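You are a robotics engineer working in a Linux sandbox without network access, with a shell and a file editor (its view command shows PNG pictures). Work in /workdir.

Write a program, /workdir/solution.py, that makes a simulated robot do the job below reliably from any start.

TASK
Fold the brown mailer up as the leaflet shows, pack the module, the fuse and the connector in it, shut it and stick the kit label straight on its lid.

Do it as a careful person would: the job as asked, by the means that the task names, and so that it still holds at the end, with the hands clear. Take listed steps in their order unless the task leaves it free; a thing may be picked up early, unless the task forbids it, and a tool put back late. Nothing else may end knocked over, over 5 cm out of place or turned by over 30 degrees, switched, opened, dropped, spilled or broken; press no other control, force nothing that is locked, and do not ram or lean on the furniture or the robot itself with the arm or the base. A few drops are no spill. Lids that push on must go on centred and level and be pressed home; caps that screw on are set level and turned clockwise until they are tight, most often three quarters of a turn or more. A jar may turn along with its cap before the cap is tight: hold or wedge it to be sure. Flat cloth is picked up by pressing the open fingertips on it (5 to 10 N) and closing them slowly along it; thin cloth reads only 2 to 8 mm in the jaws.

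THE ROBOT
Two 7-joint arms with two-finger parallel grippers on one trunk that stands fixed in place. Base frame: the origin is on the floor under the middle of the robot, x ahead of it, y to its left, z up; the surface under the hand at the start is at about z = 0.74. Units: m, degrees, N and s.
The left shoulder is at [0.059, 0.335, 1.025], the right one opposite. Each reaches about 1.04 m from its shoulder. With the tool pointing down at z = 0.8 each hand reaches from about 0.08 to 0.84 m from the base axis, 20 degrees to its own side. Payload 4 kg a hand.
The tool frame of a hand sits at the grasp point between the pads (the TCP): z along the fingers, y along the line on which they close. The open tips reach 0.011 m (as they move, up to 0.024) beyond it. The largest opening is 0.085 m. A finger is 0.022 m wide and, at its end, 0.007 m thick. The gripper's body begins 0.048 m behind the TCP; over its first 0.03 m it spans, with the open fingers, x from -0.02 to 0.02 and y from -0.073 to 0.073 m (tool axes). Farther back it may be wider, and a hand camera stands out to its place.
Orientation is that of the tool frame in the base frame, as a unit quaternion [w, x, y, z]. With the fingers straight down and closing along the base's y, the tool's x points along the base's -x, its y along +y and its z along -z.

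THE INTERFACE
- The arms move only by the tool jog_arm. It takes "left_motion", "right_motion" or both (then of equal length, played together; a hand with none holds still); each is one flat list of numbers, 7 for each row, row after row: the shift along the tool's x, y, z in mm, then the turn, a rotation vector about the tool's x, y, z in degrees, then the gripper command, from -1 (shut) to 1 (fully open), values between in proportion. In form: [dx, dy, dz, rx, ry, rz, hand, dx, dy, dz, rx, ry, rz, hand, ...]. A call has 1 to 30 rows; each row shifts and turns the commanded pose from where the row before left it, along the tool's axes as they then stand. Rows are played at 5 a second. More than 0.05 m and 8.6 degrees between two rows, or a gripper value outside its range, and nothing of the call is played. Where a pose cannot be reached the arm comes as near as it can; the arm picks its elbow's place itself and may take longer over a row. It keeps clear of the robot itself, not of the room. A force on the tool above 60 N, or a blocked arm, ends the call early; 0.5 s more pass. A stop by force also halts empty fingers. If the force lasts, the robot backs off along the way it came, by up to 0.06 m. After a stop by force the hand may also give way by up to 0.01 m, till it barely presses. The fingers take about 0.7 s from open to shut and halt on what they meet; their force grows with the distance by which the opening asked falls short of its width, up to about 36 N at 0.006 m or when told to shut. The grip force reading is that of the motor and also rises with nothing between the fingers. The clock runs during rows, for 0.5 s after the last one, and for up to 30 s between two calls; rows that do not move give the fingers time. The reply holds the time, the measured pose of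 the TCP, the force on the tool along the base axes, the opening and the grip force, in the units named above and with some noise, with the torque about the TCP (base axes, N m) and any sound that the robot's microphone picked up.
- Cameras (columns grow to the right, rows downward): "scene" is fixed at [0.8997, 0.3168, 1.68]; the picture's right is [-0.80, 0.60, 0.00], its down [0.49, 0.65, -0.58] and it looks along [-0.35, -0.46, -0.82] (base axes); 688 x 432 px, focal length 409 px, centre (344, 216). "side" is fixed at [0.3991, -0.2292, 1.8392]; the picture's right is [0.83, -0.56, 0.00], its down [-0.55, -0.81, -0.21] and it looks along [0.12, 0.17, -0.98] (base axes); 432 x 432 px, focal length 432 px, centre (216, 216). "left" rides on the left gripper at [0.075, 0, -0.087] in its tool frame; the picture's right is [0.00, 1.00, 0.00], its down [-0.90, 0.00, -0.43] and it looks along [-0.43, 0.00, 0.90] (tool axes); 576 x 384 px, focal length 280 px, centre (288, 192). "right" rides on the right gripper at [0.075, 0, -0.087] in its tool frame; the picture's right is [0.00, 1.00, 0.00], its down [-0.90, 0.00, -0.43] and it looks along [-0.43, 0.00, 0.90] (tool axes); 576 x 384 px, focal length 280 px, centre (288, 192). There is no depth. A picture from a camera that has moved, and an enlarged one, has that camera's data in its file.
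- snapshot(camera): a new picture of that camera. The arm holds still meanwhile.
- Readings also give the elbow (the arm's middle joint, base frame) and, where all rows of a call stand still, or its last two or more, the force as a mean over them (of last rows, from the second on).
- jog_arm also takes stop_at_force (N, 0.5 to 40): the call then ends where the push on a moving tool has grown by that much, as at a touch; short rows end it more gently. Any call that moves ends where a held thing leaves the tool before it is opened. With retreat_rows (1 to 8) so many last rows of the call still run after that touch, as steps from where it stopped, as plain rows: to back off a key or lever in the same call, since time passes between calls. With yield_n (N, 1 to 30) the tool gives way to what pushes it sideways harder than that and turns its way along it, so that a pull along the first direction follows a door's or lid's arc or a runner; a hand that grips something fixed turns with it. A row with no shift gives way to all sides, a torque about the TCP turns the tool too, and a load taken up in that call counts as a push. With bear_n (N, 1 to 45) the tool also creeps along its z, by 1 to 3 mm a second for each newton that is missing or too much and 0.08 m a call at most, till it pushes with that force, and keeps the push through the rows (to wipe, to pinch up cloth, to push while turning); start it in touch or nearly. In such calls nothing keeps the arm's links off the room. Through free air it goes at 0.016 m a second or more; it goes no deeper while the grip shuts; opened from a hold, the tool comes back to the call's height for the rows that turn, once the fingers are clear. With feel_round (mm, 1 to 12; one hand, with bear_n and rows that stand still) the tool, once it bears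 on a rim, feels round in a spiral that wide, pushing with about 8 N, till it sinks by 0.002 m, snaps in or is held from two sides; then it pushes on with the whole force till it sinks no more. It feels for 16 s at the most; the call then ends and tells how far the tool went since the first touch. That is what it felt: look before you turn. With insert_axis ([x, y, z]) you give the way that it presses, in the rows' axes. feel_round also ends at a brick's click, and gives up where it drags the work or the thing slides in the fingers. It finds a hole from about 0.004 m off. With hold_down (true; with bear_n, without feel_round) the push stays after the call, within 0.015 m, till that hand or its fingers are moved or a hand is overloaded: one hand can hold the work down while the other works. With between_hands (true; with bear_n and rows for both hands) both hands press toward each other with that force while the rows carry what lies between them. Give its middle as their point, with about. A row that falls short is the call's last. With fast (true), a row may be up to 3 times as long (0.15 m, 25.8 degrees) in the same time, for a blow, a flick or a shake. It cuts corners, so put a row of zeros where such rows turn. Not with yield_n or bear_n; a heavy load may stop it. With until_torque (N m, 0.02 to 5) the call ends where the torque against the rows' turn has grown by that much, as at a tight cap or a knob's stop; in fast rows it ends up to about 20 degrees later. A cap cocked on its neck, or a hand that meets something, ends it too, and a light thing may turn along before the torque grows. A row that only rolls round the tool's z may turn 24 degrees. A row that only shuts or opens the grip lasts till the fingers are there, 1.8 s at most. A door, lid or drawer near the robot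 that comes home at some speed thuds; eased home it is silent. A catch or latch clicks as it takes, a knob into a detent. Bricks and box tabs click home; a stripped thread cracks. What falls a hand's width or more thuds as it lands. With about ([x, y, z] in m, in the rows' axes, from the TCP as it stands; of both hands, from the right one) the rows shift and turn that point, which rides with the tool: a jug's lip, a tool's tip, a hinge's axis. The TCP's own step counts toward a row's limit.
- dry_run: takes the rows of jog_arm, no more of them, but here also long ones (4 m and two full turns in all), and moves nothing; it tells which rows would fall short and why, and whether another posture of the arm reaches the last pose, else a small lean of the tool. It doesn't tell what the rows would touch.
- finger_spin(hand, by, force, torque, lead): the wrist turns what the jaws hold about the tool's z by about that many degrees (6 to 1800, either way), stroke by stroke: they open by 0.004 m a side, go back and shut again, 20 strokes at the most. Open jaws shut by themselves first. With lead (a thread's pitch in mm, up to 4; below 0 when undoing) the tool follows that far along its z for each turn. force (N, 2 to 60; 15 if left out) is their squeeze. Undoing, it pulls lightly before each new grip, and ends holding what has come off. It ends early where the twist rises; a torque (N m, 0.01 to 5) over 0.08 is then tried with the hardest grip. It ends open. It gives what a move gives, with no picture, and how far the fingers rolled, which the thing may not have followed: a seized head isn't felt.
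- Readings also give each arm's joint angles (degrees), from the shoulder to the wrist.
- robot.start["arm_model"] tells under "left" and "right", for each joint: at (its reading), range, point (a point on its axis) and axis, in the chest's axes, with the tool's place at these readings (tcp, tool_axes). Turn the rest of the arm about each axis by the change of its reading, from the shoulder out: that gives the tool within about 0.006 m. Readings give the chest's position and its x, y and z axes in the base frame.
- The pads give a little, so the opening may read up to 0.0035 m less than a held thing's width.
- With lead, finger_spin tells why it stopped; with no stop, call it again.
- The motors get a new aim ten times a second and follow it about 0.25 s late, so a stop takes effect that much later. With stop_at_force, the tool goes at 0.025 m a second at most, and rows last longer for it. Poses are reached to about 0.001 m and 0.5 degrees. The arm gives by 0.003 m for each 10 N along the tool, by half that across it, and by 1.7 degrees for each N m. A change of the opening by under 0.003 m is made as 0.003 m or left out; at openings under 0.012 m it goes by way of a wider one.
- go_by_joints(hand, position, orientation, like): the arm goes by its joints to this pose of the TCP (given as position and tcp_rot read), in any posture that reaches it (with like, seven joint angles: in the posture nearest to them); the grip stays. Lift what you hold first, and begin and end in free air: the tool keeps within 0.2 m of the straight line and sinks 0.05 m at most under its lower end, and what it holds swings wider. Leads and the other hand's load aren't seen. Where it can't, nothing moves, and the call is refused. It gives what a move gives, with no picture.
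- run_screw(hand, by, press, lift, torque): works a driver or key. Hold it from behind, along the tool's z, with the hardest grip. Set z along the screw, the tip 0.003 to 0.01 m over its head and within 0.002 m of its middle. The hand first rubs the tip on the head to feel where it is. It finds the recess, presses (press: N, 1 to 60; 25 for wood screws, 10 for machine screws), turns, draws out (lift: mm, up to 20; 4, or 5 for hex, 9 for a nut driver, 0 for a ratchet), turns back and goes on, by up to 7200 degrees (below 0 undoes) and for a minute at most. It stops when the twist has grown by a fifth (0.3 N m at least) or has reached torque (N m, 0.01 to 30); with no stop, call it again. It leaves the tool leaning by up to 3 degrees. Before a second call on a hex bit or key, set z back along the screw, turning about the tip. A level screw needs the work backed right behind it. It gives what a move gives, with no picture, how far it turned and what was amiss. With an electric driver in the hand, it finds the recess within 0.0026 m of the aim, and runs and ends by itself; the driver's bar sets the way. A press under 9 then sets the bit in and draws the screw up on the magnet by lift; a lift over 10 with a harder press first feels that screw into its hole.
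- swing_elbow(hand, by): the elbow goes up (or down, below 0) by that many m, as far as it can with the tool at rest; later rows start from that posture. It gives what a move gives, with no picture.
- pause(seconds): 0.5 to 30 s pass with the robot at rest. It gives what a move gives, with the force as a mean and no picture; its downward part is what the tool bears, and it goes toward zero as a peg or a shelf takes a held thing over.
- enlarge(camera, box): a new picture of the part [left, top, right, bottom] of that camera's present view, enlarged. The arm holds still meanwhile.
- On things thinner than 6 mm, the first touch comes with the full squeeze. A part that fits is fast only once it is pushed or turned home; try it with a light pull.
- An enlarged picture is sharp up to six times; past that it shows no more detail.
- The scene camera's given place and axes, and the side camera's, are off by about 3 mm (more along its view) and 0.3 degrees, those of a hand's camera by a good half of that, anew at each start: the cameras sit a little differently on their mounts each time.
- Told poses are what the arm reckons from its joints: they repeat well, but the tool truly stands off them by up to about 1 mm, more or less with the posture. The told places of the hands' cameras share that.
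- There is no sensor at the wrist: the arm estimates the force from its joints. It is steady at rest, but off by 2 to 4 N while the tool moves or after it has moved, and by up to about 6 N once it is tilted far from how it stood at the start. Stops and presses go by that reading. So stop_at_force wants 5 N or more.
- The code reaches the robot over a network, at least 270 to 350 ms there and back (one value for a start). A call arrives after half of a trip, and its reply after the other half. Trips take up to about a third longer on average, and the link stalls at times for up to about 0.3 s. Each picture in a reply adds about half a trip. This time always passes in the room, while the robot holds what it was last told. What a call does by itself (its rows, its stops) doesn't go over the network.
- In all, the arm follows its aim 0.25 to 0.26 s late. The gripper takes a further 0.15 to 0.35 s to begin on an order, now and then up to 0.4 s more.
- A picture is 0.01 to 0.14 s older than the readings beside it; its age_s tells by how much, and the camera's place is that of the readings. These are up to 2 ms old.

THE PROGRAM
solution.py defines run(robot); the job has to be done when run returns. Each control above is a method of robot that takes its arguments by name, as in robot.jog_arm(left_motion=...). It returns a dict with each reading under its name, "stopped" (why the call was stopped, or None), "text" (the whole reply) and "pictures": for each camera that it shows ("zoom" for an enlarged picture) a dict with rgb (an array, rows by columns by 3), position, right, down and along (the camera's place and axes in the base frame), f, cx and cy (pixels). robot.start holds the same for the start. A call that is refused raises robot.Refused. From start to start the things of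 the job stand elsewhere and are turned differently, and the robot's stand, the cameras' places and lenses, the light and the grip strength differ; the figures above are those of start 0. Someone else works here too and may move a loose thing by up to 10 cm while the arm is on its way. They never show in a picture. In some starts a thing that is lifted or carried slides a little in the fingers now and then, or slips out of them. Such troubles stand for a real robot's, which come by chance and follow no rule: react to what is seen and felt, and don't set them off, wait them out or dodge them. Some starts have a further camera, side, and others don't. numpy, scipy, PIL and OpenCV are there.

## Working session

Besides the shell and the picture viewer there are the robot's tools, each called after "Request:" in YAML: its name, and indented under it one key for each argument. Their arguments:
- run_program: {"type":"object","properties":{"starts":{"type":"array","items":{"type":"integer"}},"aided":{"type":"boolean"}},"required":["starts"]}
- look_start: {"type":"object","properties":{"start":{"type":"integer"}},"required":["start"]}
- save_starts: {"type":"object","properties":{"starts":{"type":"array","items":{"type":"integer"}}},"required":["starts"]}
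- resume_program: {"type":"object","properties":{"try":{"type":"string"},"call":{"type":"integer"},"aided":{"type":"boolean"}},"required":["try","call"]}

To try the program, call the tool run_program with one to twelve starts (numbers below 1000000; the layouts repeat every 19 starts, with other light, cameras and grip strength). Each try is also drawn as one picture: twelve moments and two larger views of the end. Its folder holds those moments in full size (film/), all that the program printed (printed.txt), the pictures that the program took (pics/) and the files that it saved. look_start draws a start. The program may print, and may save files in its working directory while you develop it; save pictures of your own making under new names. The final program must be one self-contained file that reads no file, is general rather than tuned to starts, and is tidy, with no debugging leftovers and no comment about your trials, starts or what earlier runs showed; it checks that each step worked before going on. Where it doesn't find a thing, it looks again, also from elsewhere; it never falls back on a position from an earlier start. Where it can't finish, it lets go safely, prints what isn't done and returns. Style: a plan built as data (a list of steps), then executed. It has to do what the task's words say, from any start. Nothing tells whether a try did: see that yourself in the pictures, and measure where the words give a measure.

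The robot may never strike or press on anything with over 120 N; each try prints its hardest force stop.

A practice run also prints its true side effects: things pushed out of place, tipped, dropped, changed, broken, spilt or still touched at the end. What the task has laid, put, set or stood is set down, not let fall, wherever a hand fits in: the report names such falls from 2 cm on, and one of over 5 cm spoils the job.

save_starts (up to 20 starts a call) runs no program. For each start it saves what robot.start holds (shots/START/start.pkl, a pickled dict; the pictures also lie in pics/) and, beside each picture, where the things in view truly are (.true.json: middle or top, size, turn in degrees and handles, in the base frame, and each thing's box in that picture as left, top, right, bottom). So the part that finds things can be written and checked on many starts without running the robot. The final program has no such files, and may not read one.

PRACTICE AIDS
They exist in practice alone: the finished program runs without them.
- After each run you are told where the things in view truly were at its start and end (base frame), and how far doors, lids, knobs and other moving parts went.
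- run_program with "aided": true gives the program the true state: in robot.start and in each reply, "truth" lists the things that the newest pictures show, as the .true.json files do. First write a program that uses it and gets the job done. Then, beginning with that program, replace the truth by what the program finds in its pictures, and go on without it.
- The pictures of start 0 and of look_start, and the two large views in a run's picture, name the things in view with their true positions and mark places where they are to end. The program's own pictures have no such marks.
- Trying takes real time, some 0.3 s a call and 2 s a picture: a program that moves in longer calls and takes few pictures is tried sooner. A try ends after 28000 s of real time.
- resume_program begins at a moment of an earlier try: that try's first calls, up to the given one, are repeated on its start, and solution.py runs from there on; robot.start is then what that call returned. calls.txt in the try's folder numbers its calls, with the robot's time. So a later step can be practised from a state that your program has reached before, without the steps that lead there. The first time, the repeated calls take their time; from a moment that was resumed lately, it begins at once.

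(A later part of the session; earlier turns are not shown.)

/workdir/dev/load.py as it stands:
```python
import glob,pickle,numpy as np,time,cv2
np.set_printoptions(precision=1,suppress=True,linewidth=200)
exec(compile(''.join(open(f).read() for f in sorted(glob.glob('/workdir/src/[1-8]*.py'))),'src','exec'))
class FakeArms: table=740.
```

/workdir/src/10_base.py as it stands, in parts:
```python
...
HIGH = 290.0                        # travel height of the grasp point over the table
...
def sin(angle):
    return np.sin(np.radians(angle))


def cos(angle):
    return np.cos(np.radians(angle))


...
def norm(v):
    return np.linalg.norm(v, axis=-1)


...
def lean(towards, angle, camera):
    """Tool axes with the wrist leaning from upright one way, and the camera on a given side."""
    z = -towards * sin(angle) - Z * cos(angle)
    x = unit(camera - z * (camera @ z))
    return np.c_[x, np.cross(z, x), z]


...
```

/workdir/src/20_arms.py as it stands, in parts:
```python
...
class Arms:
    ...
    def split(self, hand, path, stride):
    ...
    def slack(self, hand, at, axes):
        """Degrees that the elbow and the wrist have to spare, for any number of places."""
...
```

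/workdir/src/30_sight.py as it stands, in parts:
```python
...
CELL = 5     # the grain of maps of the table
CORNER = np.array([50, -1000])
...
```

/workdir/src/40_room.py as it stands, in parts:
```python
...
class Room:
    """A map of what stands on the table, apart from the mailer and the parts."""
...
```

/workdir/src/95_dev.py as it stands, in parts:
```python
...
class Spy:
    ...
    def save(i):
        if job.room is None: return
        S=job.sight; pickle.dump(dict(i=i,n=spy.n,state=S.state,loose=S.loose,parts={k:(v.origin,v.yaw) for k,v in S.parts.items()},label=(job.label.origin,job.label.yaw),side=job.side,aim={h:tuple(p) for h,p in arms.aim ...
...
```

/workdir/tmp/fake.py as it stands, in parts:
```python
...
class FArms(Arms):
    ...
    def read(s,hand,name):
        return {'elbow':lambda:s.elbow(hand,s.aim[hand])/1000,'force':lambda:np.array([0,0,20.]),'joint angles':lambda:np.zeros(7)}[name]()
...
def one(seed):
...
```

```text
truly, at the end (base frame, m): brown mailer middle [0.473, 0.084, 0.741], turned 92.0 degrees; module middle [0.471, 0.082, 0.752], turned 3.0 degrees; brown mailer inside top [0.469, 0.084, 0.743], turned 92.0 degrees; fuse middle [0.471, 0.03, 0.753], turned 4.0 degrees; connector middle [0.467, 0.137, 0.754], turned 179.0 degrees; kit label middle [0.471, 0.087, 0.799], turned -89.0 degrees; label feeder middle [0.324, -0.248, 0.777], turned -113.0 degrees; brown mailer right wall top middle [0.47, 0.172, 0.799], turned to 93.6 degrees (shut 90.0, open 0.0); brown mailer right outer wall middle [0.469, 0.175, 0.771], turned to 89.5 degrees (shut 90.0, open 0.0); brown mailer right lid wing middle [0.469, 0.163, 0.776], turned to 92.2 degrees (shut 90.0, open 0.0); brown mailer right inner wall middle [0.47, 0.168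, 0.771], turned to 85.7 degrees (shut 90.0, open 0.0); green plug middle [0.306, -0.588, 0.746], turned -90.0 degrees; green lead middle [0.449, -0.61, 0.743]; green plug middle [0.306, -0.632, 0.746], turned -90.0 degrees; brown mailer lid middle [0.472, 0.084, 0.797], turned to 91.3 degrees (shut 90.0, open 0.0); brown mailer back wall middle [0.417, 0.082, 0.771], turned to 91.1 degrees (shut 90.0, open 0.0)
truly, parts that move: brown mailer back wall turns from 90 (shut) to 0 (open) degrees: -0 at the start, -0 to 148.1 on the way, 91.1 at the end; brown mailer lid turns from 90 (shut) to 0 (open) degrees: -0 at the start, -18.7 to 91.5 on the way, 91.3 at the end; brown mailer right back ear turns from 90 (shut) to 0 (open) degrees: 0 at the start, -33 to 152.4 on the way, 89.5 at the end; brown mailer right lid wing turns from 90 (shut) to 0 (open) degrees: 0 at the start, -5.7 to 155.3 on the way, 92.2 at the end; brown mailer left back ear turns from 90 (shut) to 0 (open) degrees: 0 at the start, -33 to 156.1 on the way, 89.5 at the end; brown mailer left lid wing turns from 90 (shut) to 0 (open) degrees: 0 at the start, -1.4 to 155.9 on the way, 92.5 at the end; brown mailer tuck flap turns from 90 (shut) to 0 (open) degrees: -0 at the start, -0.6 to 102.7 on the way, 88.2 at the end; brown mailer right outer wall turns from 90 (shut) to 0 (open) degrees: -0 at the start, -0 to 90.5 on the way, 89.5 at the end
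Trying to pack the fuse: the fuse isn't in the fingers.
The mailer is folded, packed, shut and labelled.

start 1024: the program ran to its end; ended at 1328 s after 478 calls; force stops 0; side effects: none; picture: runs/102_start1024/film.png
truly, at the start (base frame, m): brown mailer middle [0.598, -0.126, 0.741], turned 107.0 degrees; module middle [0.506, 0.246, 0.749], turned 160.0 degrees; brown mailer inside top [0.595, -0.127, 0.743], turned 107.0 degrees; fuse middle [0.414, 0.278, 0.75], turned 119.0 degrees; connector middle [0.683, 0.136, 0.751], turned -78.0 degrees; kit label middle [0.44, -0.45, 0.815], turned -125.0 degrees; brown mailer back wall middle [0.516, -0.151, 0.741], turned to -0.0 degrees (shut 90.0, open 0.0); brown mailer lid middle [0.436, -0.175, 0.741], turned to -0.0 degrees (shut 90.0, open 0.0); brown mailer left back ear middle [0.55, -0.258, 0.741], turned to 0.0 degrees (shut 90.0, open 0.0); brown mailer left lid wing middle [0.464, -0.272, 0.741], turned to 0.0 degrees (shut 90.0, open 0.0); brown mailer left outer wall middle [0.633, -0.241, 0.741], turned to -0.0 degrees (shut 90.0, open 0.0); brown mailer right back ear middle [0.485, -0.043, 0.741], turned to 0.0 degrees (shut 90.0, open 0.0); brown mailer right lid wing middle [0.406, -0.079, 0.741], turned to 0.0 degrees (shut 90.0, open 0.0); brown mailer tuck flap middle [0.359, -0.198, 0.741], turned to -0.0 degrees (shut 90.0, open 0.0); brown mailer left wall top middle [0.642, -0.272, 0.741], turned to 0.0 degrees (shut 90.0, open 0.0); brown mailer right inner wall middle [0.545, 0.05, 0.741], turned to 0.0 degrees (shut 90.0, open 0.0)
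truly, at the end (base frame, m): brown mailer middle [0.504, -0.003, 0.741], turned 88.0 degrees; brown mailer inside top [0.5, -0.003, 0.743], turned 88.0 degrees; fuse middle [0.5, -0.056, 0.753], turned 180.0 degrees; connector middle [0.509, 0.051, 0.754], turned -5.0 degrees; kit label middle [0.498, -0.005, 0.799], turned -91.0 degrees; label feeder middle [0.479, -0.478, 0.777], turned -125.0 degrees; brown mailer left wall top middle [0.501, -0.091, 0.799], turned to 92.4 degrees (shut 90.0, open 0.0); brown mailer right wall top middle [0.506, 0.084, 0.799], turned to 92.5 degrees (shut 90.0, open 0.0); brown mailer left back ear middle [0.47, -0.09, 0.769], turned to 89.5 degrees (shut 90.0, open 0.0); brown mailer left outer wall middle [0.501, -0.094, 0.771], turned to 89.5 degrees (shut 90.0, open 0.0); brown mailer right back ear middle [0.475, 0.085, 0.769], turned to 89.5 degrees (shut 90.0, open 0.0); brown mailer left inner wall middle [0.501, -0.087, 0.771], turned to 86.9 degrees (shut 90.0, open 0.0); brown mailer right outer wall middle [0.506, 0.088, 0.771], turned to 89.5 degrees (shut 90.0, open 0.0); brown mailer left lid wing middle [0.501, -0.081, 0.776], turned to 94.0 degrees (shut 90.0, open 0.0); brown mailer right inner wall middle [0.506, 0.081, 0.771], turned to 86.8 degrees (shut 90.0, open 0.0); brown mailer right lid wing middle [0.506, 0.075, 0.776], turned to 92.6 degrees (shut 90.0, open 0.0)
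truly, parts that move: brown mailer back wall turns from 90 (shut) to 0 (open) degrees: -0 at the start, -0 to 149.3 on the way, 91.2 at the end; brown mailer lid turns from 90 (shut) to 0 (open) degrees: -0 at the start, -20.2 to 91.5 on the way, 91.2 at the end; brown mailer left back ear turns from 90 (shut) to 0 (open) degrees: 0 at the start, -38.4 to 157.9 on the way, 89.5 at the end; brown mailer left lid wing turns from 90 (shut) to 0 (open) degrees: 0 at the start, -1.5 to 158 on the way, 94 at the end; brown mailer left outer wall turns from 90 (shut) to 0 (open) degrees: -0 at the start, -0 to 90.5 on the way, 89.5 at the end; brown mailer right back ear turns from 90 (shut) to 0 (open) degrees: 0 at the start, -38.4 to 150.3 on the way, 89.5 at the end; brown mailer right lid wing turns from 90 (shut) to 0 (open) degrees: 0 at the start, -6.2 to 156 on the way, 92.6 at the end; brown mailer tuck flap turns from 90 (shut) to 0 (open) degrees: -0 at the start, -0.4 to 102.4 on the way, 88.4 at the end
The mailer is folded, packed, shut and labelled.
```

```bash
cd /workdir; ls runs/102_start1007 runs/102_start1007/film; ls runs/102_start1007/pics | grep png | tail -28 | tr '\n' ' '; echo; ls runs/102_start1024/pics | grep png | tail -28 | tr '\n' ' '; cat tmp/sheet.py
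```

```text
runs/102_start1007:
calls.txt
film
film.png
pics
printed.txt
solution.py

runs/102_start1007/film:
00_0s.png
01_44s.png
02_90s.png
03_155s.png
04_229s.png
05_327s.png
06_455s.png
07_630s.png
08_821s.png
09_1015s.png
10_1190s.png
11_1379s.png
381_left.png 385_left.png 397_left.png 400_left.png 404_left.png 415_left.png 419_left.png 423_left.png 434_left.png 437_right.png 456_left.png 457_right.png 460_left.png 478_left.png 479_right.png 482_right.png 489_left.png 498_left.png 502_left.png 503_right.png 506_right.png 513_left.png 526_left.png 527_right.png 530_right.png 533_right.png 541_left.png 557_left.png 
356_left.png 360_left.png 372_left.png 375_left.png 379_left.png 390_left.png 394_left.png 398_left.png 409_left.png 412_right.png 431_left.png 432_right.png 435_left.png 454_left.png 455_right.png 458_right.png 466_left.png 474_left.png 479_left.png 480_right.png 483_right.png 490_left.png 502_left.png 503_right.png 506_right.png 509_right.png 518_left.png 535_left.png import sys,json,numpy as np
from PIL import Image
# sheet.py RUN CAM x,y,z half  first last : crops round a base point
run,cam,pt,half=sys.argv[1],sys.argv[2],np.array(eval(sys.argv[3]))/1000,int(sys.argv[4])
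import glob
fs=sorted(glob.glob(f'/workdir/runs/{run}/pics/*_{cam}.png'))
if len(sys.argv)>5: fs=fs[int(sys.argv[5]):int(sys.argv[6])]
ims=[]
for f in fs:
    j=json.load(open(f[:-4]+'.json')); d=pt-j['position']; z=d@j['along']
    u,v=j['cx']+j['f']*(d@j['right'])/z,j['cy']+j['f']*(d@j['down'])/z
    m=Image.open(f); ims.append((m.crop((u-half,v-half,u+half,v+half)) if half else m).resize((400,400) if half else (450,300),Image.LANCZOS))
w,h=ims[0].size; n=min(4,len(ims)); W=Image.new('RGB',(w*n,h*((len(ims)+n-1)//n)))
for i,m in enumerate(ims): W.paste(m,(w*(i%n),h*(i//n)))
W.save('/workdir/tmp/a.png'); print([f[-13:] for f in fs])
```

View /workdir/runs/102_start1007/film.png

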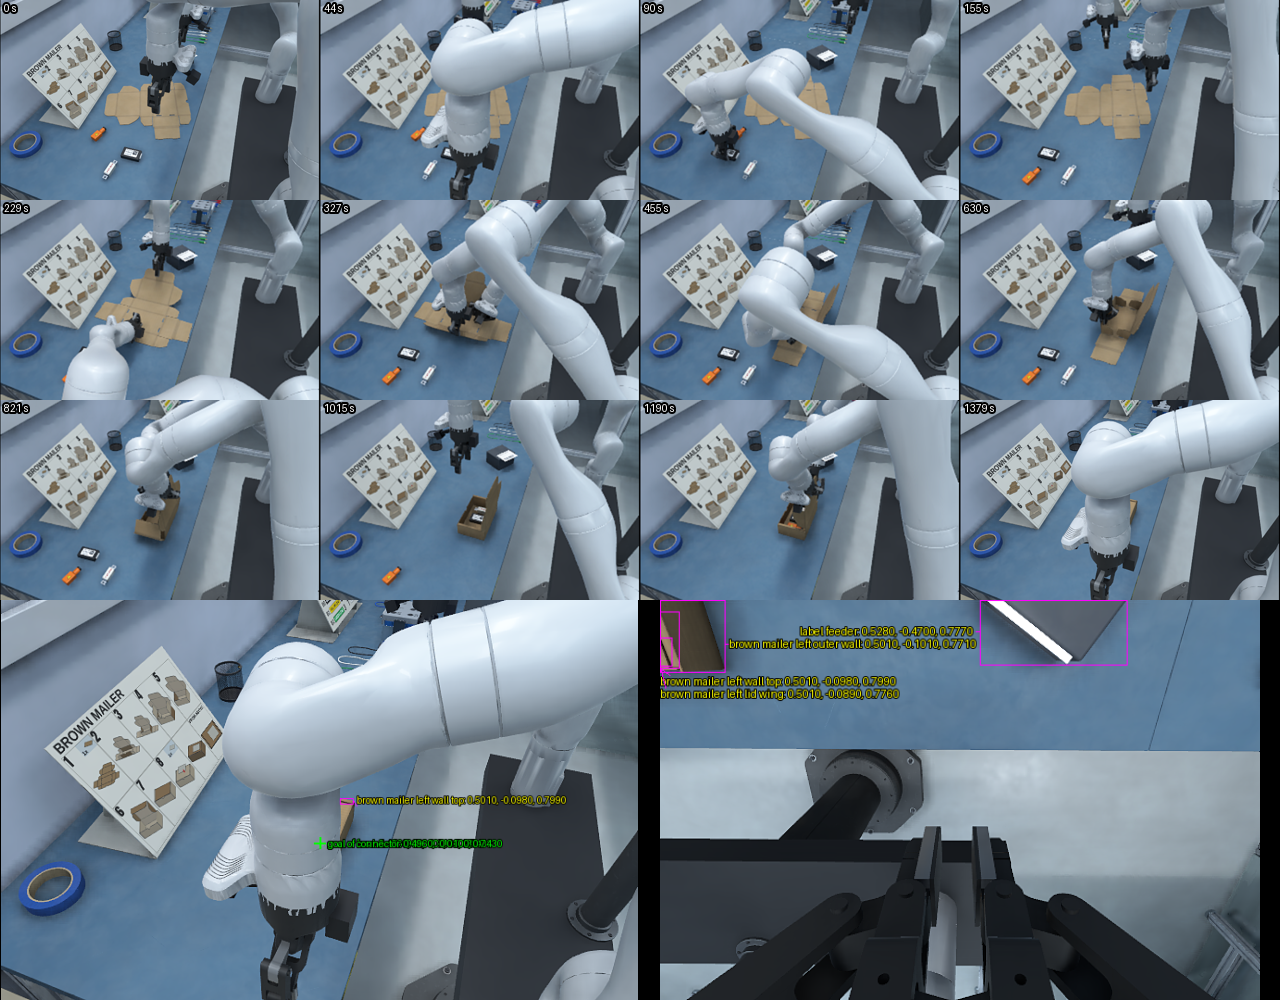

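```bash
cd /workdir; cat > tmp/ends.py <<'E'
import sys,glob,json,numpy as np,cv2
from PIL import Image,ImageDraw
rows=[]
for d in sorted(glob.glob(f'/workdir/runs/{sys.argv[1]}_start*')):
    fs=sorted(glob.glob(d+'/pics/*_left.png')+glob.glob(d+'/pics/*_right.png'))
    last=json.load(open(fs[-1][:-4]+'.json')); p=np.array(last['position']); a=np.array(last['along']); dn=np.array(last['down'])
    z=0.9*a+0.43*-dn; z=np.cos(np.radians(25.5))*a+np.sin(np.radians(25.5))*-dn
    rgb=np.array(Image.open(fs[-1]).convert('RGB')); 
    # the mailer's middle: 75 mm behind the camera, under the tool
    x=np.cross(last['right'],[0,0,-1]); x=x/np.linalg.norm(x); pt=p-0.075*x*np.sign(x[0]); pt[2]=0.78
    def crop(f,half):
        j=json.load(open(f[:-4]+'.json')); e=pt-j['position']; z=e@j['along']
        u,v=j['cx']+j['f']*(e@j['right'])/z,j['cy']+j['f']*(e@j['down'])/z; h=half*j['f']/z
        return Image.open(f).convert('RGB').crop((u-h,v-h*.75,u+h,v+h*.75)).resize((320,240),Image.LANCZOS)
    def orange(f):
        m=np.array(crop(f,.09)).astype(float)+4; return ((m[...,0]/m[...,2]>3.2)&(m[...,0]>110)).sum()
    cand=[f for f in fs[-20:-6] if f.endswith('left.png')]
    best=[f for f in cand if orange(f)>0.6*max(map(orange,cand))][-1]
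    a,b=crop(best,.12),crop(fs[-1],.13); ImageDraw.Draw(a).text((3,3),d.split('start')[1]+' '+best[-12:-4],fill='yellow'); rows+= [a,b]
W=Image.new('RGB',(320*4,240*((len(rows)+3)//4)))
for i,m in enumerate(rows): W.paste(m,(320*(i%4),240*(i//4)))
W.save('/workdir/tmp/a.png')
E
python3 tmp/ends.py 102
```

```text
(no output)
```

View /workdir/tmp/a.png

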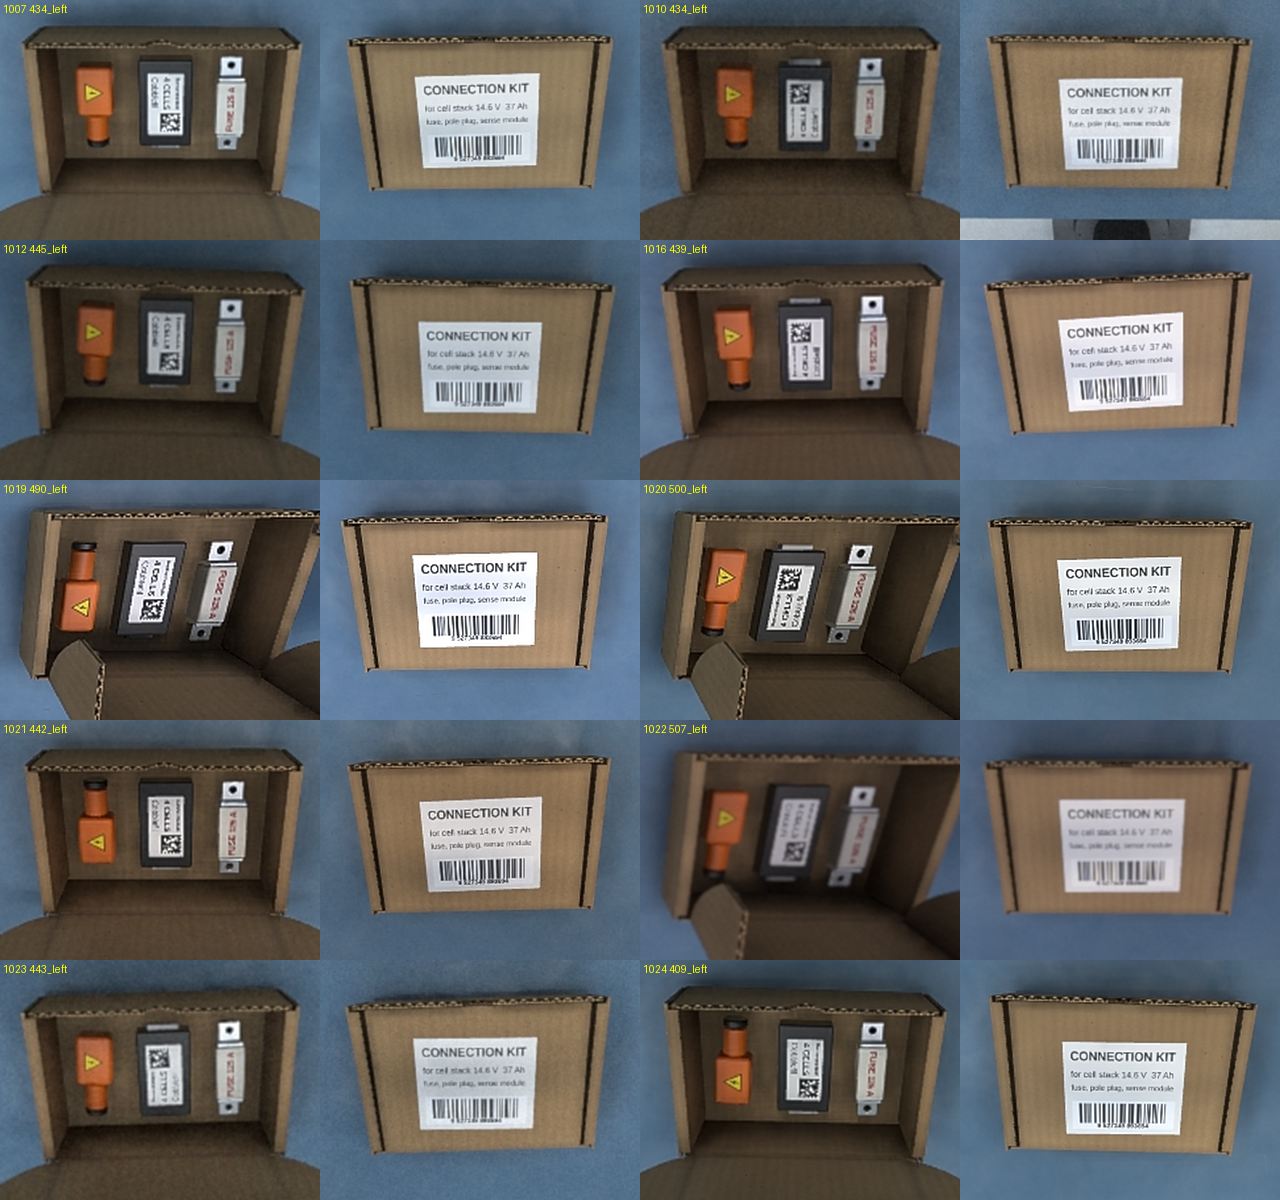

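```bash
cd /workdir; cat tmp/fake.py; cat tmp/fakerep.py; cat tmp/f1.py tmp/f2.py; ls -t tmp | head -20
```

```text
"""Kinematic dry runs of the plan on random layouts."""
exec(open('/workdir/tmp/lg.py').read().split("if __name__")[0])
import json,inspect,traceback
from multiprocessing import Pool
cv2.setNumThreads(1)
TAPE={0:28,1:38,2:24,3:28,4:38,5:34,6:44,7:44,8:38,9:29,10:24,11:34,12:38,13:38,14:34,15:34,16:44,17:28,18:28}
RUN={}
for r in sorted(glob.glob('/workdir/runs/08[58]_start*')): RUN[int(r.split('start')[1])%19]=r
class FArms(Arms):
    def elbow(s,hand,pose):
        u,f,t=s.links; w=pose.back(t).at; sh=s.shoulder[hand]; d=min(norm(w-sh),u+f-1); along,top,out=s.swing(hand,w)
        a=(d*d+u*u-f*f)/(2*d); return sh+along*a+(top*cos(10)+out*sin(10))*np.sqrt(u*u-a*a)
    def read(s,hand,name):
        return {'elbow':lambda:s.elbow(hand,s.aim[hand])/1000,'force':lambda:np.array([0,0,20.]),'joint angles':lambda:np.zeros(7)}[name]()
    def call(s,*a,**k): pass
    def measured(s,hand): return s.aim[hand] if hasattr(s,'aim') else Pose(np.array([480,250*OUTWARD[hand],1030.]),lean(X,0,-X if 0 else X),OPEN)
    def gap(s,hand):
        f=sys._getframe(1)
        if f.f_code.co_name in('check_held','set_down'): return PARTS[f.f_locals['name']][1]-1
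        return 3
    def press(s,*a): pass
    def lift_elbow(s,*a): pass
    def note(s,k,v,tag):
        key=(s.step,k)
        if v<s.M.get(key,(1e9,))[0]: s.M[key]=(float(v),tag)
    def move(s,paths,stride=30):
        rows={h:s.split(h,p,stride) for h,p in paths.items() if p}; n=max(map(len,rows.values()))
        f=sys._getframe(1); names=[]
        while f.f_code.co_name!='one': names.append(f.f_code.co_name); f=f.f_back
        tag='<'.join(x for x in names if x not in('go','move'))
        for i in list(range(0,n,2))+[n-1]:
            for h,r in rows.items(): s.aim[h]=r[min(i,len(r)-1)]
            L={}
            for h in HANDS:
                p=s.aim[h]; w=p.back(308).at; L[h]=np.vstack([np.linspace(s.elbow(h,p),w,8),np.linspace(w,p.back(110).at,6)])
            s.note('arms',norm(L['left'][:,None]-L['right'][None]).min(),tag)
            for h in rows:
                p=s.aim[h]; sl=s.slack(h,p.at,p.axes); over=norm(p.back(308).at-s.shoulder[h])-sum(s.links[:2])
                s.note('slack',sl-max(over,0),h[0]+':'+tag)
                s.note('trunk',norm(np.maximum(0,np.c_[L[h][:,0]-90,abs(L[h][:,1])-150,L[h][:,2]-1150])).min(),h[0]+':'+tag)
                if 'label' not in tag: s.note('room',s.room.clearance(hull(p)).min(),h[0]+':'+tag)
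class FSight(Sight):
    def snap(s,h): return None
    def update(s,views,expected=None):
        s.state={**s.state,**(expected or {})}
        if ('front ear',1) in (expected or {}) and 0: pass
        if s.arms.step==8: s.state['back']=76
        if s.arms.step in(11,12): s.arms.clicks+=2
    def find_parts(s,views): return dict(s.parts)
    def spot_label(s,v): return None
    def fit_label(s,*a): return np.zeros(3)
class FJob(Job):
    def survey(s):
        arms,sight=s.arms,s.sight
        src=inspect_survey
        s.rest(*HANDS); list(s.close_views()); s.view_label(Y,HIGH-FEEDER)
    def close_views(self):
        for hand in HANDS:
            for camera in (Y,-Y):
                self.rest(OTHER[hand]); self.view(hand,self.sight.frame().to_base(Y*45),camera,320)
    def pack(s,name,x):
        s.inn=[]; Job.pack(s,name,x)
    def packed(s,hand):
        s.view(hand,s.sight.frame().to_base(-Y*60)); r=list(s.inn); s.inn=list(PARTS); return r
inspect_survey=None
if hasattr(Job,'close_views'): del FJob.close_views
def layout(seed):
    rng=np.random.default_rng(seed); i=seed if seed<19 else rng.choice(sorted(RUN))
    job=jobfrom(RUN[i]+'/state1.pkl')
    if seed<19: return job
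    edge,yc=job.sight.edge,10*TAPE[i]-340; room=job.room; P=room.points
    def feeder(l):
        x,y,_=np.moveaxis(l.from_base(P),-1,0); return (abs(x)<62)&(y>-37)&(y<110)
    occ=(room.distance<0)&~feeder(job.label); free=CELL*ndimage.distance_transform_edt(~occ[1])
    def clear(p): c=np.round((p[:,:2]-CORNER)/CELL).astype(int); return free[c[:,0].clip(0,199),c[:,1].clip(0,399)].min()
    for _ in range(9999):
        yaw=rng.choice([90,-90])+rng.uniform(-53,53); fr=Frame([edge+rng.uniform(155,290),yc+rng.uniform(-110,50),740],yaw).shifted(-Y*80)
        sk=fr.to_base(skin({}))
        if clear(sk)>12 and sk[:,0].min()>edge-35: break
    K=KDTree(sk[:,:2])
    for _ in range(9999):
        l=Frame([edge+rng.uniform(70,335),yc+rng.uniform(-450,-290),815],rng.uniform(-131,-49)); f=P[feeder(l)]
        if clear(f)>12 and K.query(f[:,:2])[0].min()>15: break
    else: return layout(seed+100000)
    occ[:4]|=feeder(l); parts={}
    for name in PARTS:
        for _ in range(9999):
            p=np.array([edge+rng.uniform(80,385),yc+rng.uniform(150,425),740])
            if clear(p[None])>55 and K.query(p[:2])[0]>60 and all(norm(p-q.origin)>85 for q in parts.values()) and p[0]<760: break
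        parts[name]=Frame(p,rng.uniform(0,360))
    room.distance=np.array([CELL*(ndimage.distance_transform_edt(~o)-ndimage.distance_transform_edt(o)) for o in occ[:-1]]+[np.full(occ[0].shape,999)])
    job.sight.state.update(x=fr.origin[0],y=fr.origin[1],yaw=yaw); job.sight.parts=parts; job.label=l
    return job
def one(seed):
    j0=layout(seed); job=FJob.__new__(FJob); job.__dict__.update(j0.__dict__)
    arms=job.arms=FArms(R); sight=job.sight; sight.__class__=FSight; sight.arms=job.room.arms=arms; arms.room=job.room; arms.M={}
    s=sight.state; info=dict(seed=seed,start=(round(s['x']),round(s['y']),round(wrap(s['yaw']))),edge=round(sight.edge),label=(*job.label.origin[:2].round().astype(int).tolist(),round(wrap(job.label.yaw))),parts=[p.origin[:2].round().astype(int).tolist() for p in sight.parts.values()])
    for i,(text,action,*args) in enumerate(PLAN):
        arms.step=i
        try: getattr(job,action.__name__)(*args)
        except Trouble as e: info['trouble']=(i,str(e)); break
        if action is Job.turn_to_robot: s=sight.state; info['tray']=(round(s['x']),round(s['y']))
        if action is Job.shut_lid: info['tray']+=job.label_grasp()
        if action is Job.lay_sideways: s=sight.state; info['flat']=(round(s['x']),round(s['y']),job.side)
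    return info,arms.M
if __name__=='__main__':
    a,b=map(int,sys.argv[1:3]); t=time.time()
    with Pool(2) as p: Rz=p.map(one,[s for s in range(a,b) if s>=19 or s in RUN],1)
    pickle.dump(Rz,open(f'/workdir/tmp/fake{sys.argv[3]}.pkl','wb')); print(time.time()-t)
import pickle,sys,numpy as np
from collections import defaultdict
base=pickle.load(open('/workdir/tmp/fakeR.pkl','rb')); ok=defaultdict(lambda:1e9)
for info,M in base:
    for k,(v,t) in M.items(): ok[k]=min(ok[k],v)
if len(sys.argv)<2:
    for kind in('slack','arms','trunk','room'): print(kind,[round(ok[k]) for k in sorted(ok) if k[1]==kind])
    print([i['trouble'] for i,_ in base if 'trouble' in i]); sys.exit()
LIM={'slack':(-3,3),'arms':(120,10),'trunk':(60,10),'room':(0,10)}; n=0
Rz=pickle.load(open(f'/workdir/tmp/fake{sys.argv[1]}.pkl','rb'))
for info,M in Rz:
    bad=[(k[0],k[1],round(v),t) for k,(v,t) in sorted(M.items()) if v<LIM[k[1]][0] and v<ok[k]-LIM[k[1]][1]]
    if bad or 'trouble' in info:
        n+=1; print(info['seed'],info['start'],'e',info['edge'],'L',info['label'],info.get('flat'),info.get('tray'),info.get('trouble',''),*['%d %s %d %s;'%b for b in bad[:4]])
print(n,'of',len(Rz))
exec(open('/workdir/tmp/fake.py').read().split("if __name__=='__main__':\n    a,b")[0])
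with Pool(2) as p:
  for info,M in p.map(one,list(map(int,sys.argv[1:])),1):
    print(info['seed'],info['start'],info.get('flat'),info.get('tray'),info.get('trouble',''),*['%d %s %d %s;'%(k[0],k[1],v,t) for k,(v,t) in sorted(M.items()) if v<{'slack':0,'room':5,'arms':125,'trunk':100}[k[1]]])
exec(open('/workdir/tmp/fake.py').read().split("if __name__=='__main__':\n    a,b")[0])
seed,step,kind,lim=int(sys.argv[1]),int(sys.argv[2]),sys.argv[3],float(sys.argv[4]); n0=FArms.note; c=[0]
def note(s,k,v,tag):
    if s.step==step and k==kind and v<lim and c[0]<8:
        c[0]+=1; h={'l':'left','r':'right'}.get(tag[0] if tag[1]==':' else 'l'); p=s.aim[h]; H=hull(p); i=s.room.clearance(H).argmin()
        print(round(v),tag,p.at.round(),p.axes[:,2].round(2),p.axes[:,0].round(2),'wrist',p.back(308).at.round(),'hull',i,H[i].round(),s.aim[OTHER[h]].at.round())
    n0(s,k,v,tag)
FArms.note=note; print(one(seed)[0])
a.png
ends.py
clean_v1.py
lint.py
70_keep.py
50_keep.py
g1.py
fake.py
lk.py
lg.py
fakeC.pkl
fakeR.pkl
lc.py
f3.py
f2.py
f1.py
fakeA.log
fakeA.pkl
fakerep.py
t4.py
```

```bash
cd /workdir; head -12 tmp/lg.py | cut -c1-220; timeout 560 python3 tmp/fake.py 2000 2120 D; python3 tmp/fakerep.py D | cut -c1-330
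```

```text
exec(open('dev/load.py').read())
import sys
from PIL import Image
class R:
    start=pickle.load(open('/workdir/shots/0/start.pkl','rb'))
def jobfrom(f):
    d=pickle.load(open(f,'rb')); job=Job(R)
    job.sight.state,job.sight.loose=d['state'],d['loose']; job.sight.parts={k:Frame(*v) for k,v in d['parts'].items()}
    job.label=Frame(*d['label']); job.side=d['side']
    job.sight.edge=d['edge']; job.room=Room.__new__(Room); P=level_grid(740); occ=d['distance']<0
    if occ.shape[2]==320:
        occ=np.pad(occ,((0,0),(0,0),(40,40)),'edge'); occ[:,(P[...,1]<-650)&(P[...,1]>-960)&(P[...,0]<750)&(P[...,0]>170)]=FalseTraceback (most recent call last):
  File "/workdir/tmp/fakerep.py", line 10, in <module>
    Rz=pickle.load(open(f'/workdir/tmp/fake{sys.argv[1]}.pkl','rb'))
                   ~~~~^^^^^^^^^^^^^^^^^^^^^^^^^^^^^^^^^^^^^^^^^^^^
FileNotFoundError: [Errno 2] No such file or directory: '/workdir/tmp/fakeD.pkl'
```

```bash
cd /workdir; cat dev/load.py; (OMP_NUM_THREADS=1 OPENBLAS_NUM_THREADS=1 python3 tmp/fake.py 2000 2120 D > tmp/fakeD.log 2>&1; python3 tmp/fakerep.py D | cut -c1-330)
```

```text
import glob,pickle,numpy as np,time,cv2
np.set_printoptions(precision=1,suppress=True,linewidth=200)
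exec(compile(''.join(open(f).read() for f in sorted(glob.glob('/workdir/src/[1-8]*.py'))),'src','exec'))
class FakeArms: table=740.
Still running in the background as job /tmp/bash_jobs.1000/7e7823767de7 (pid 14775).
```

```bash
cat /tmp/bash_jobs.1000/7e7823767de7/stdout | tail -n +5; cat /workdir/tmp/fakeD.log
```

```text
2018 (520, -116, 73) e 198 L (268, -427, -63) (430, -6, 1) (430, -6, 'right', 0, 75)  3 room -15 l:slide<lay_sideways;
2033 (666, -46, 109) e 350 L (664, -497, -53) (576, -6, 1) (476, -16, 'left', 0, 75)  20 slack -45 l:approach<take_label<lay_label;
2059 (412, 186, 131) e 195 L (472, -219, -116) (402, 176, 1) (402, 156, 'right', 0, 75)  3 slack -5 l:slide<lay_sideways;
2060 (555, -162, -59) e 400 L (682, -510, -68) None None (2, 'there is no room to put the fuse aside')
2075 (481, -97, -116) e 350 L (655, -528, -66) (551, -17, 1) (461, -47, 'right', -30, 65)  20 slack -77 r:approach<take_label<lay_label;
2076 (654, 78, 90) e 300 L (632, -313, -68) (524, 38, 1) (494, 18, 'right', -15, 75)  3 room -10 l:slide<lay_sideways;
2095 (552, -86, -70) e 400 L (689, -425, -93) (582, -16, -1) (502, 4, 'right', -15, 75)  2 room -5 l:set_down<park<put_aside<clear_way; 15 room -5 l:pick<pack<pack;
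7 of 120
865.8341126441956
```

```bash
cd /workdir; python3 - <<'E'
import pickle
for info,M in pickle.load(open('tmp/fakeR.pkl','rb')): print(info['seed'],'edge',info['edge'],info['start'],'L',info['label'],'dx',info['label'][0]-info['edge'],info['parts'])
for info,M in pickle.load(open('tmp/fakeD.pkl','rb')):
    if info['seed'] in(2060,2033,2075): print(info)
E
```

```text
0 edge 350 (514, -129, -67) L (490, -445, -120) dx 140 [[537, 186], [707, 144], [586, 271]]
1 edge 200 (356, -33, -63) L (315, -340, -78) dx 115 [[472, 429], [280, 292], [384, 254]]
2 edge 350 (501, -209, -83) L (570, -435, -126) dx 220 [[655, 96], [542, 91], [736, 80]]
3 edge 400 (532, -97, -99) L (495, -455, -114) dx 95 [[511, 222], [668, 163], [580, 362]]
4 edge 300 (448, 55, -71) L (460, -240, -96) dx 160 [[612, 403], [364, 369], [458, 342]]
5 edge 198 (289, 2, -88) L (460, -320, -126) dx 262 [[484, 212], [502, 301], [372, 310]]
6 edge 250 (419, 85, -116) L (525, -325, -60) dx 275 [[572, 398], [514, 326], [632, 274]]
7 edge 195 (469, 28, 61) L (525, -260, -78) dx 330 [[403, 502], [304, 343], [614, 287]]
8 edge 250 (389, 10, -60) L (520, -345, -60) dx 270 [[390, 284], [538, 254], [633, 288]]
9 edge 250 (461, -43, 141) L (325, -420, -54) dx 75 [[555, 176], [499, 314], [395, 311]]
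10 edge 350 (593, -166, 120) L (515, -430, -108) dx 165 [[489, 144], [617, 120], [727, 55]]
11 edge 350 (647, -23, 68) L (420, -345, -102) dx 70 [[455, 182], [706, 369], [566, 333]]
12 edge 200 (343, 21, -81) L (295, -360, -48) dx 95 [[388, 363], [469, 304], [551, 325]]
13 edge 300 (526, 26, -45) L (445, -360, -96) dx 145 [[498, 407], [596, 299], [491, 291]]
14 edge 350 (533, 72, -111) L (450, -355, -108) dx 100 [[693, 404], [434, 284], [500, 380]]
15 edge 200 (462, -96, 67) L (435, -380, -84) dx 235 [[407, 412], [479, 173], [362, 254]]
16 edge 200 (354, 113, -108) L (280, -230, -108) dx 80 [[383, 502], [307, 359], [511, 329]]
17 edge 350 (599, -126, 107) L (440, -450, -126) dx 90 [[413, 277], [682, 137], [504, 246]]
18 edge 400 (615, 11, 139) L (725, -335, -78) dx 325 [[723, 195], [576, 317], [454, 238]]
{'seed': 2033, 'start': (666, -46, 109), 'edge': 350, 'label': (664, -497, -53), 'parts': [[485, 352], [432, 135], [556, 305]], 'flat': (576, -6, 1), 'tray': (476, -16, 'left', 0, 75)}
{'seed': 2060, 'start': (555, -162, -59), 'edge': 400, 'label': (682, -510, -68), 'parts': [[589, 242], [758, 95], [531, 351]], 'trouble': (2, 'there is no room to put the fuse aside')}
{'seed': 2075, 'start': (481, -97, -116), 'edge': 350, 'label': (655, -528, -66), 'parts': [[715, 222], [713, 108], [479, 246]], 'flat': (551, -17, 1), 'tray': (461, -47, 'right', -30, 65)}
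```

```bash
cd /workdir; cat > tmp/g2.py <<'E'
exec(open('/workdir/tmp/fake.py').read().split("if __name__=='__main__':\n    a,b")[0])
p0=Room.parking
def parking(self,name,taken,hand):
    img=np.where(self.distance[0]<0,90,255).astype(np.uint8); img[self.distance[6]<0]=30; img=np.dstack([img]*3)
    P=self.points; sl=np.minimum(*(self.arms.slack(hand,P+Z*z,lean(X,0,X)) for z in (30,HIGH))); img[(sl<10)]=img[sl<10]*[1,.8,.8]
    img[P[...,0]<self.sight.edge+55]//=2
    img=cv2.resize(img,None,fx=3,fy=3,interpolation=0); px=lambda p:tuple(int(v) for v in ((p[:2]-CORNER)/CELL*3)[::-1])
    for p in taken[taken[:,2]<772][::3]: cv2.circle(img,px(p),1,(200,120,0),-1)
    for k,v in self.sight.parts.items(): cv2.circle(img,px(v.origin),12,(255,0,0) if k==name else (0,0,255),-1)
    try: r=p0(self,name,taken,hand); cv2.circle(img,px(r),12,(0,200,0),2); print(name,r); return r
    finally: Image.fromarray(img[::-1,::-1]).save('/workdir/tmp/a.png')
Room.parking=parking; print(one(int(sys.argv[1]))[0])
E
python3 tmp/g2.py 2060
```

```text
module [660 310 740]
{'seed': 2060, 'start': (555, -162, -59), 'edge': 400, 'label': (682, -510, -68), 'parts': [[589, 242], [758, 95], [531, 351]], 'trouble': (2, 'there is no room to put the fuse aside')}
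```

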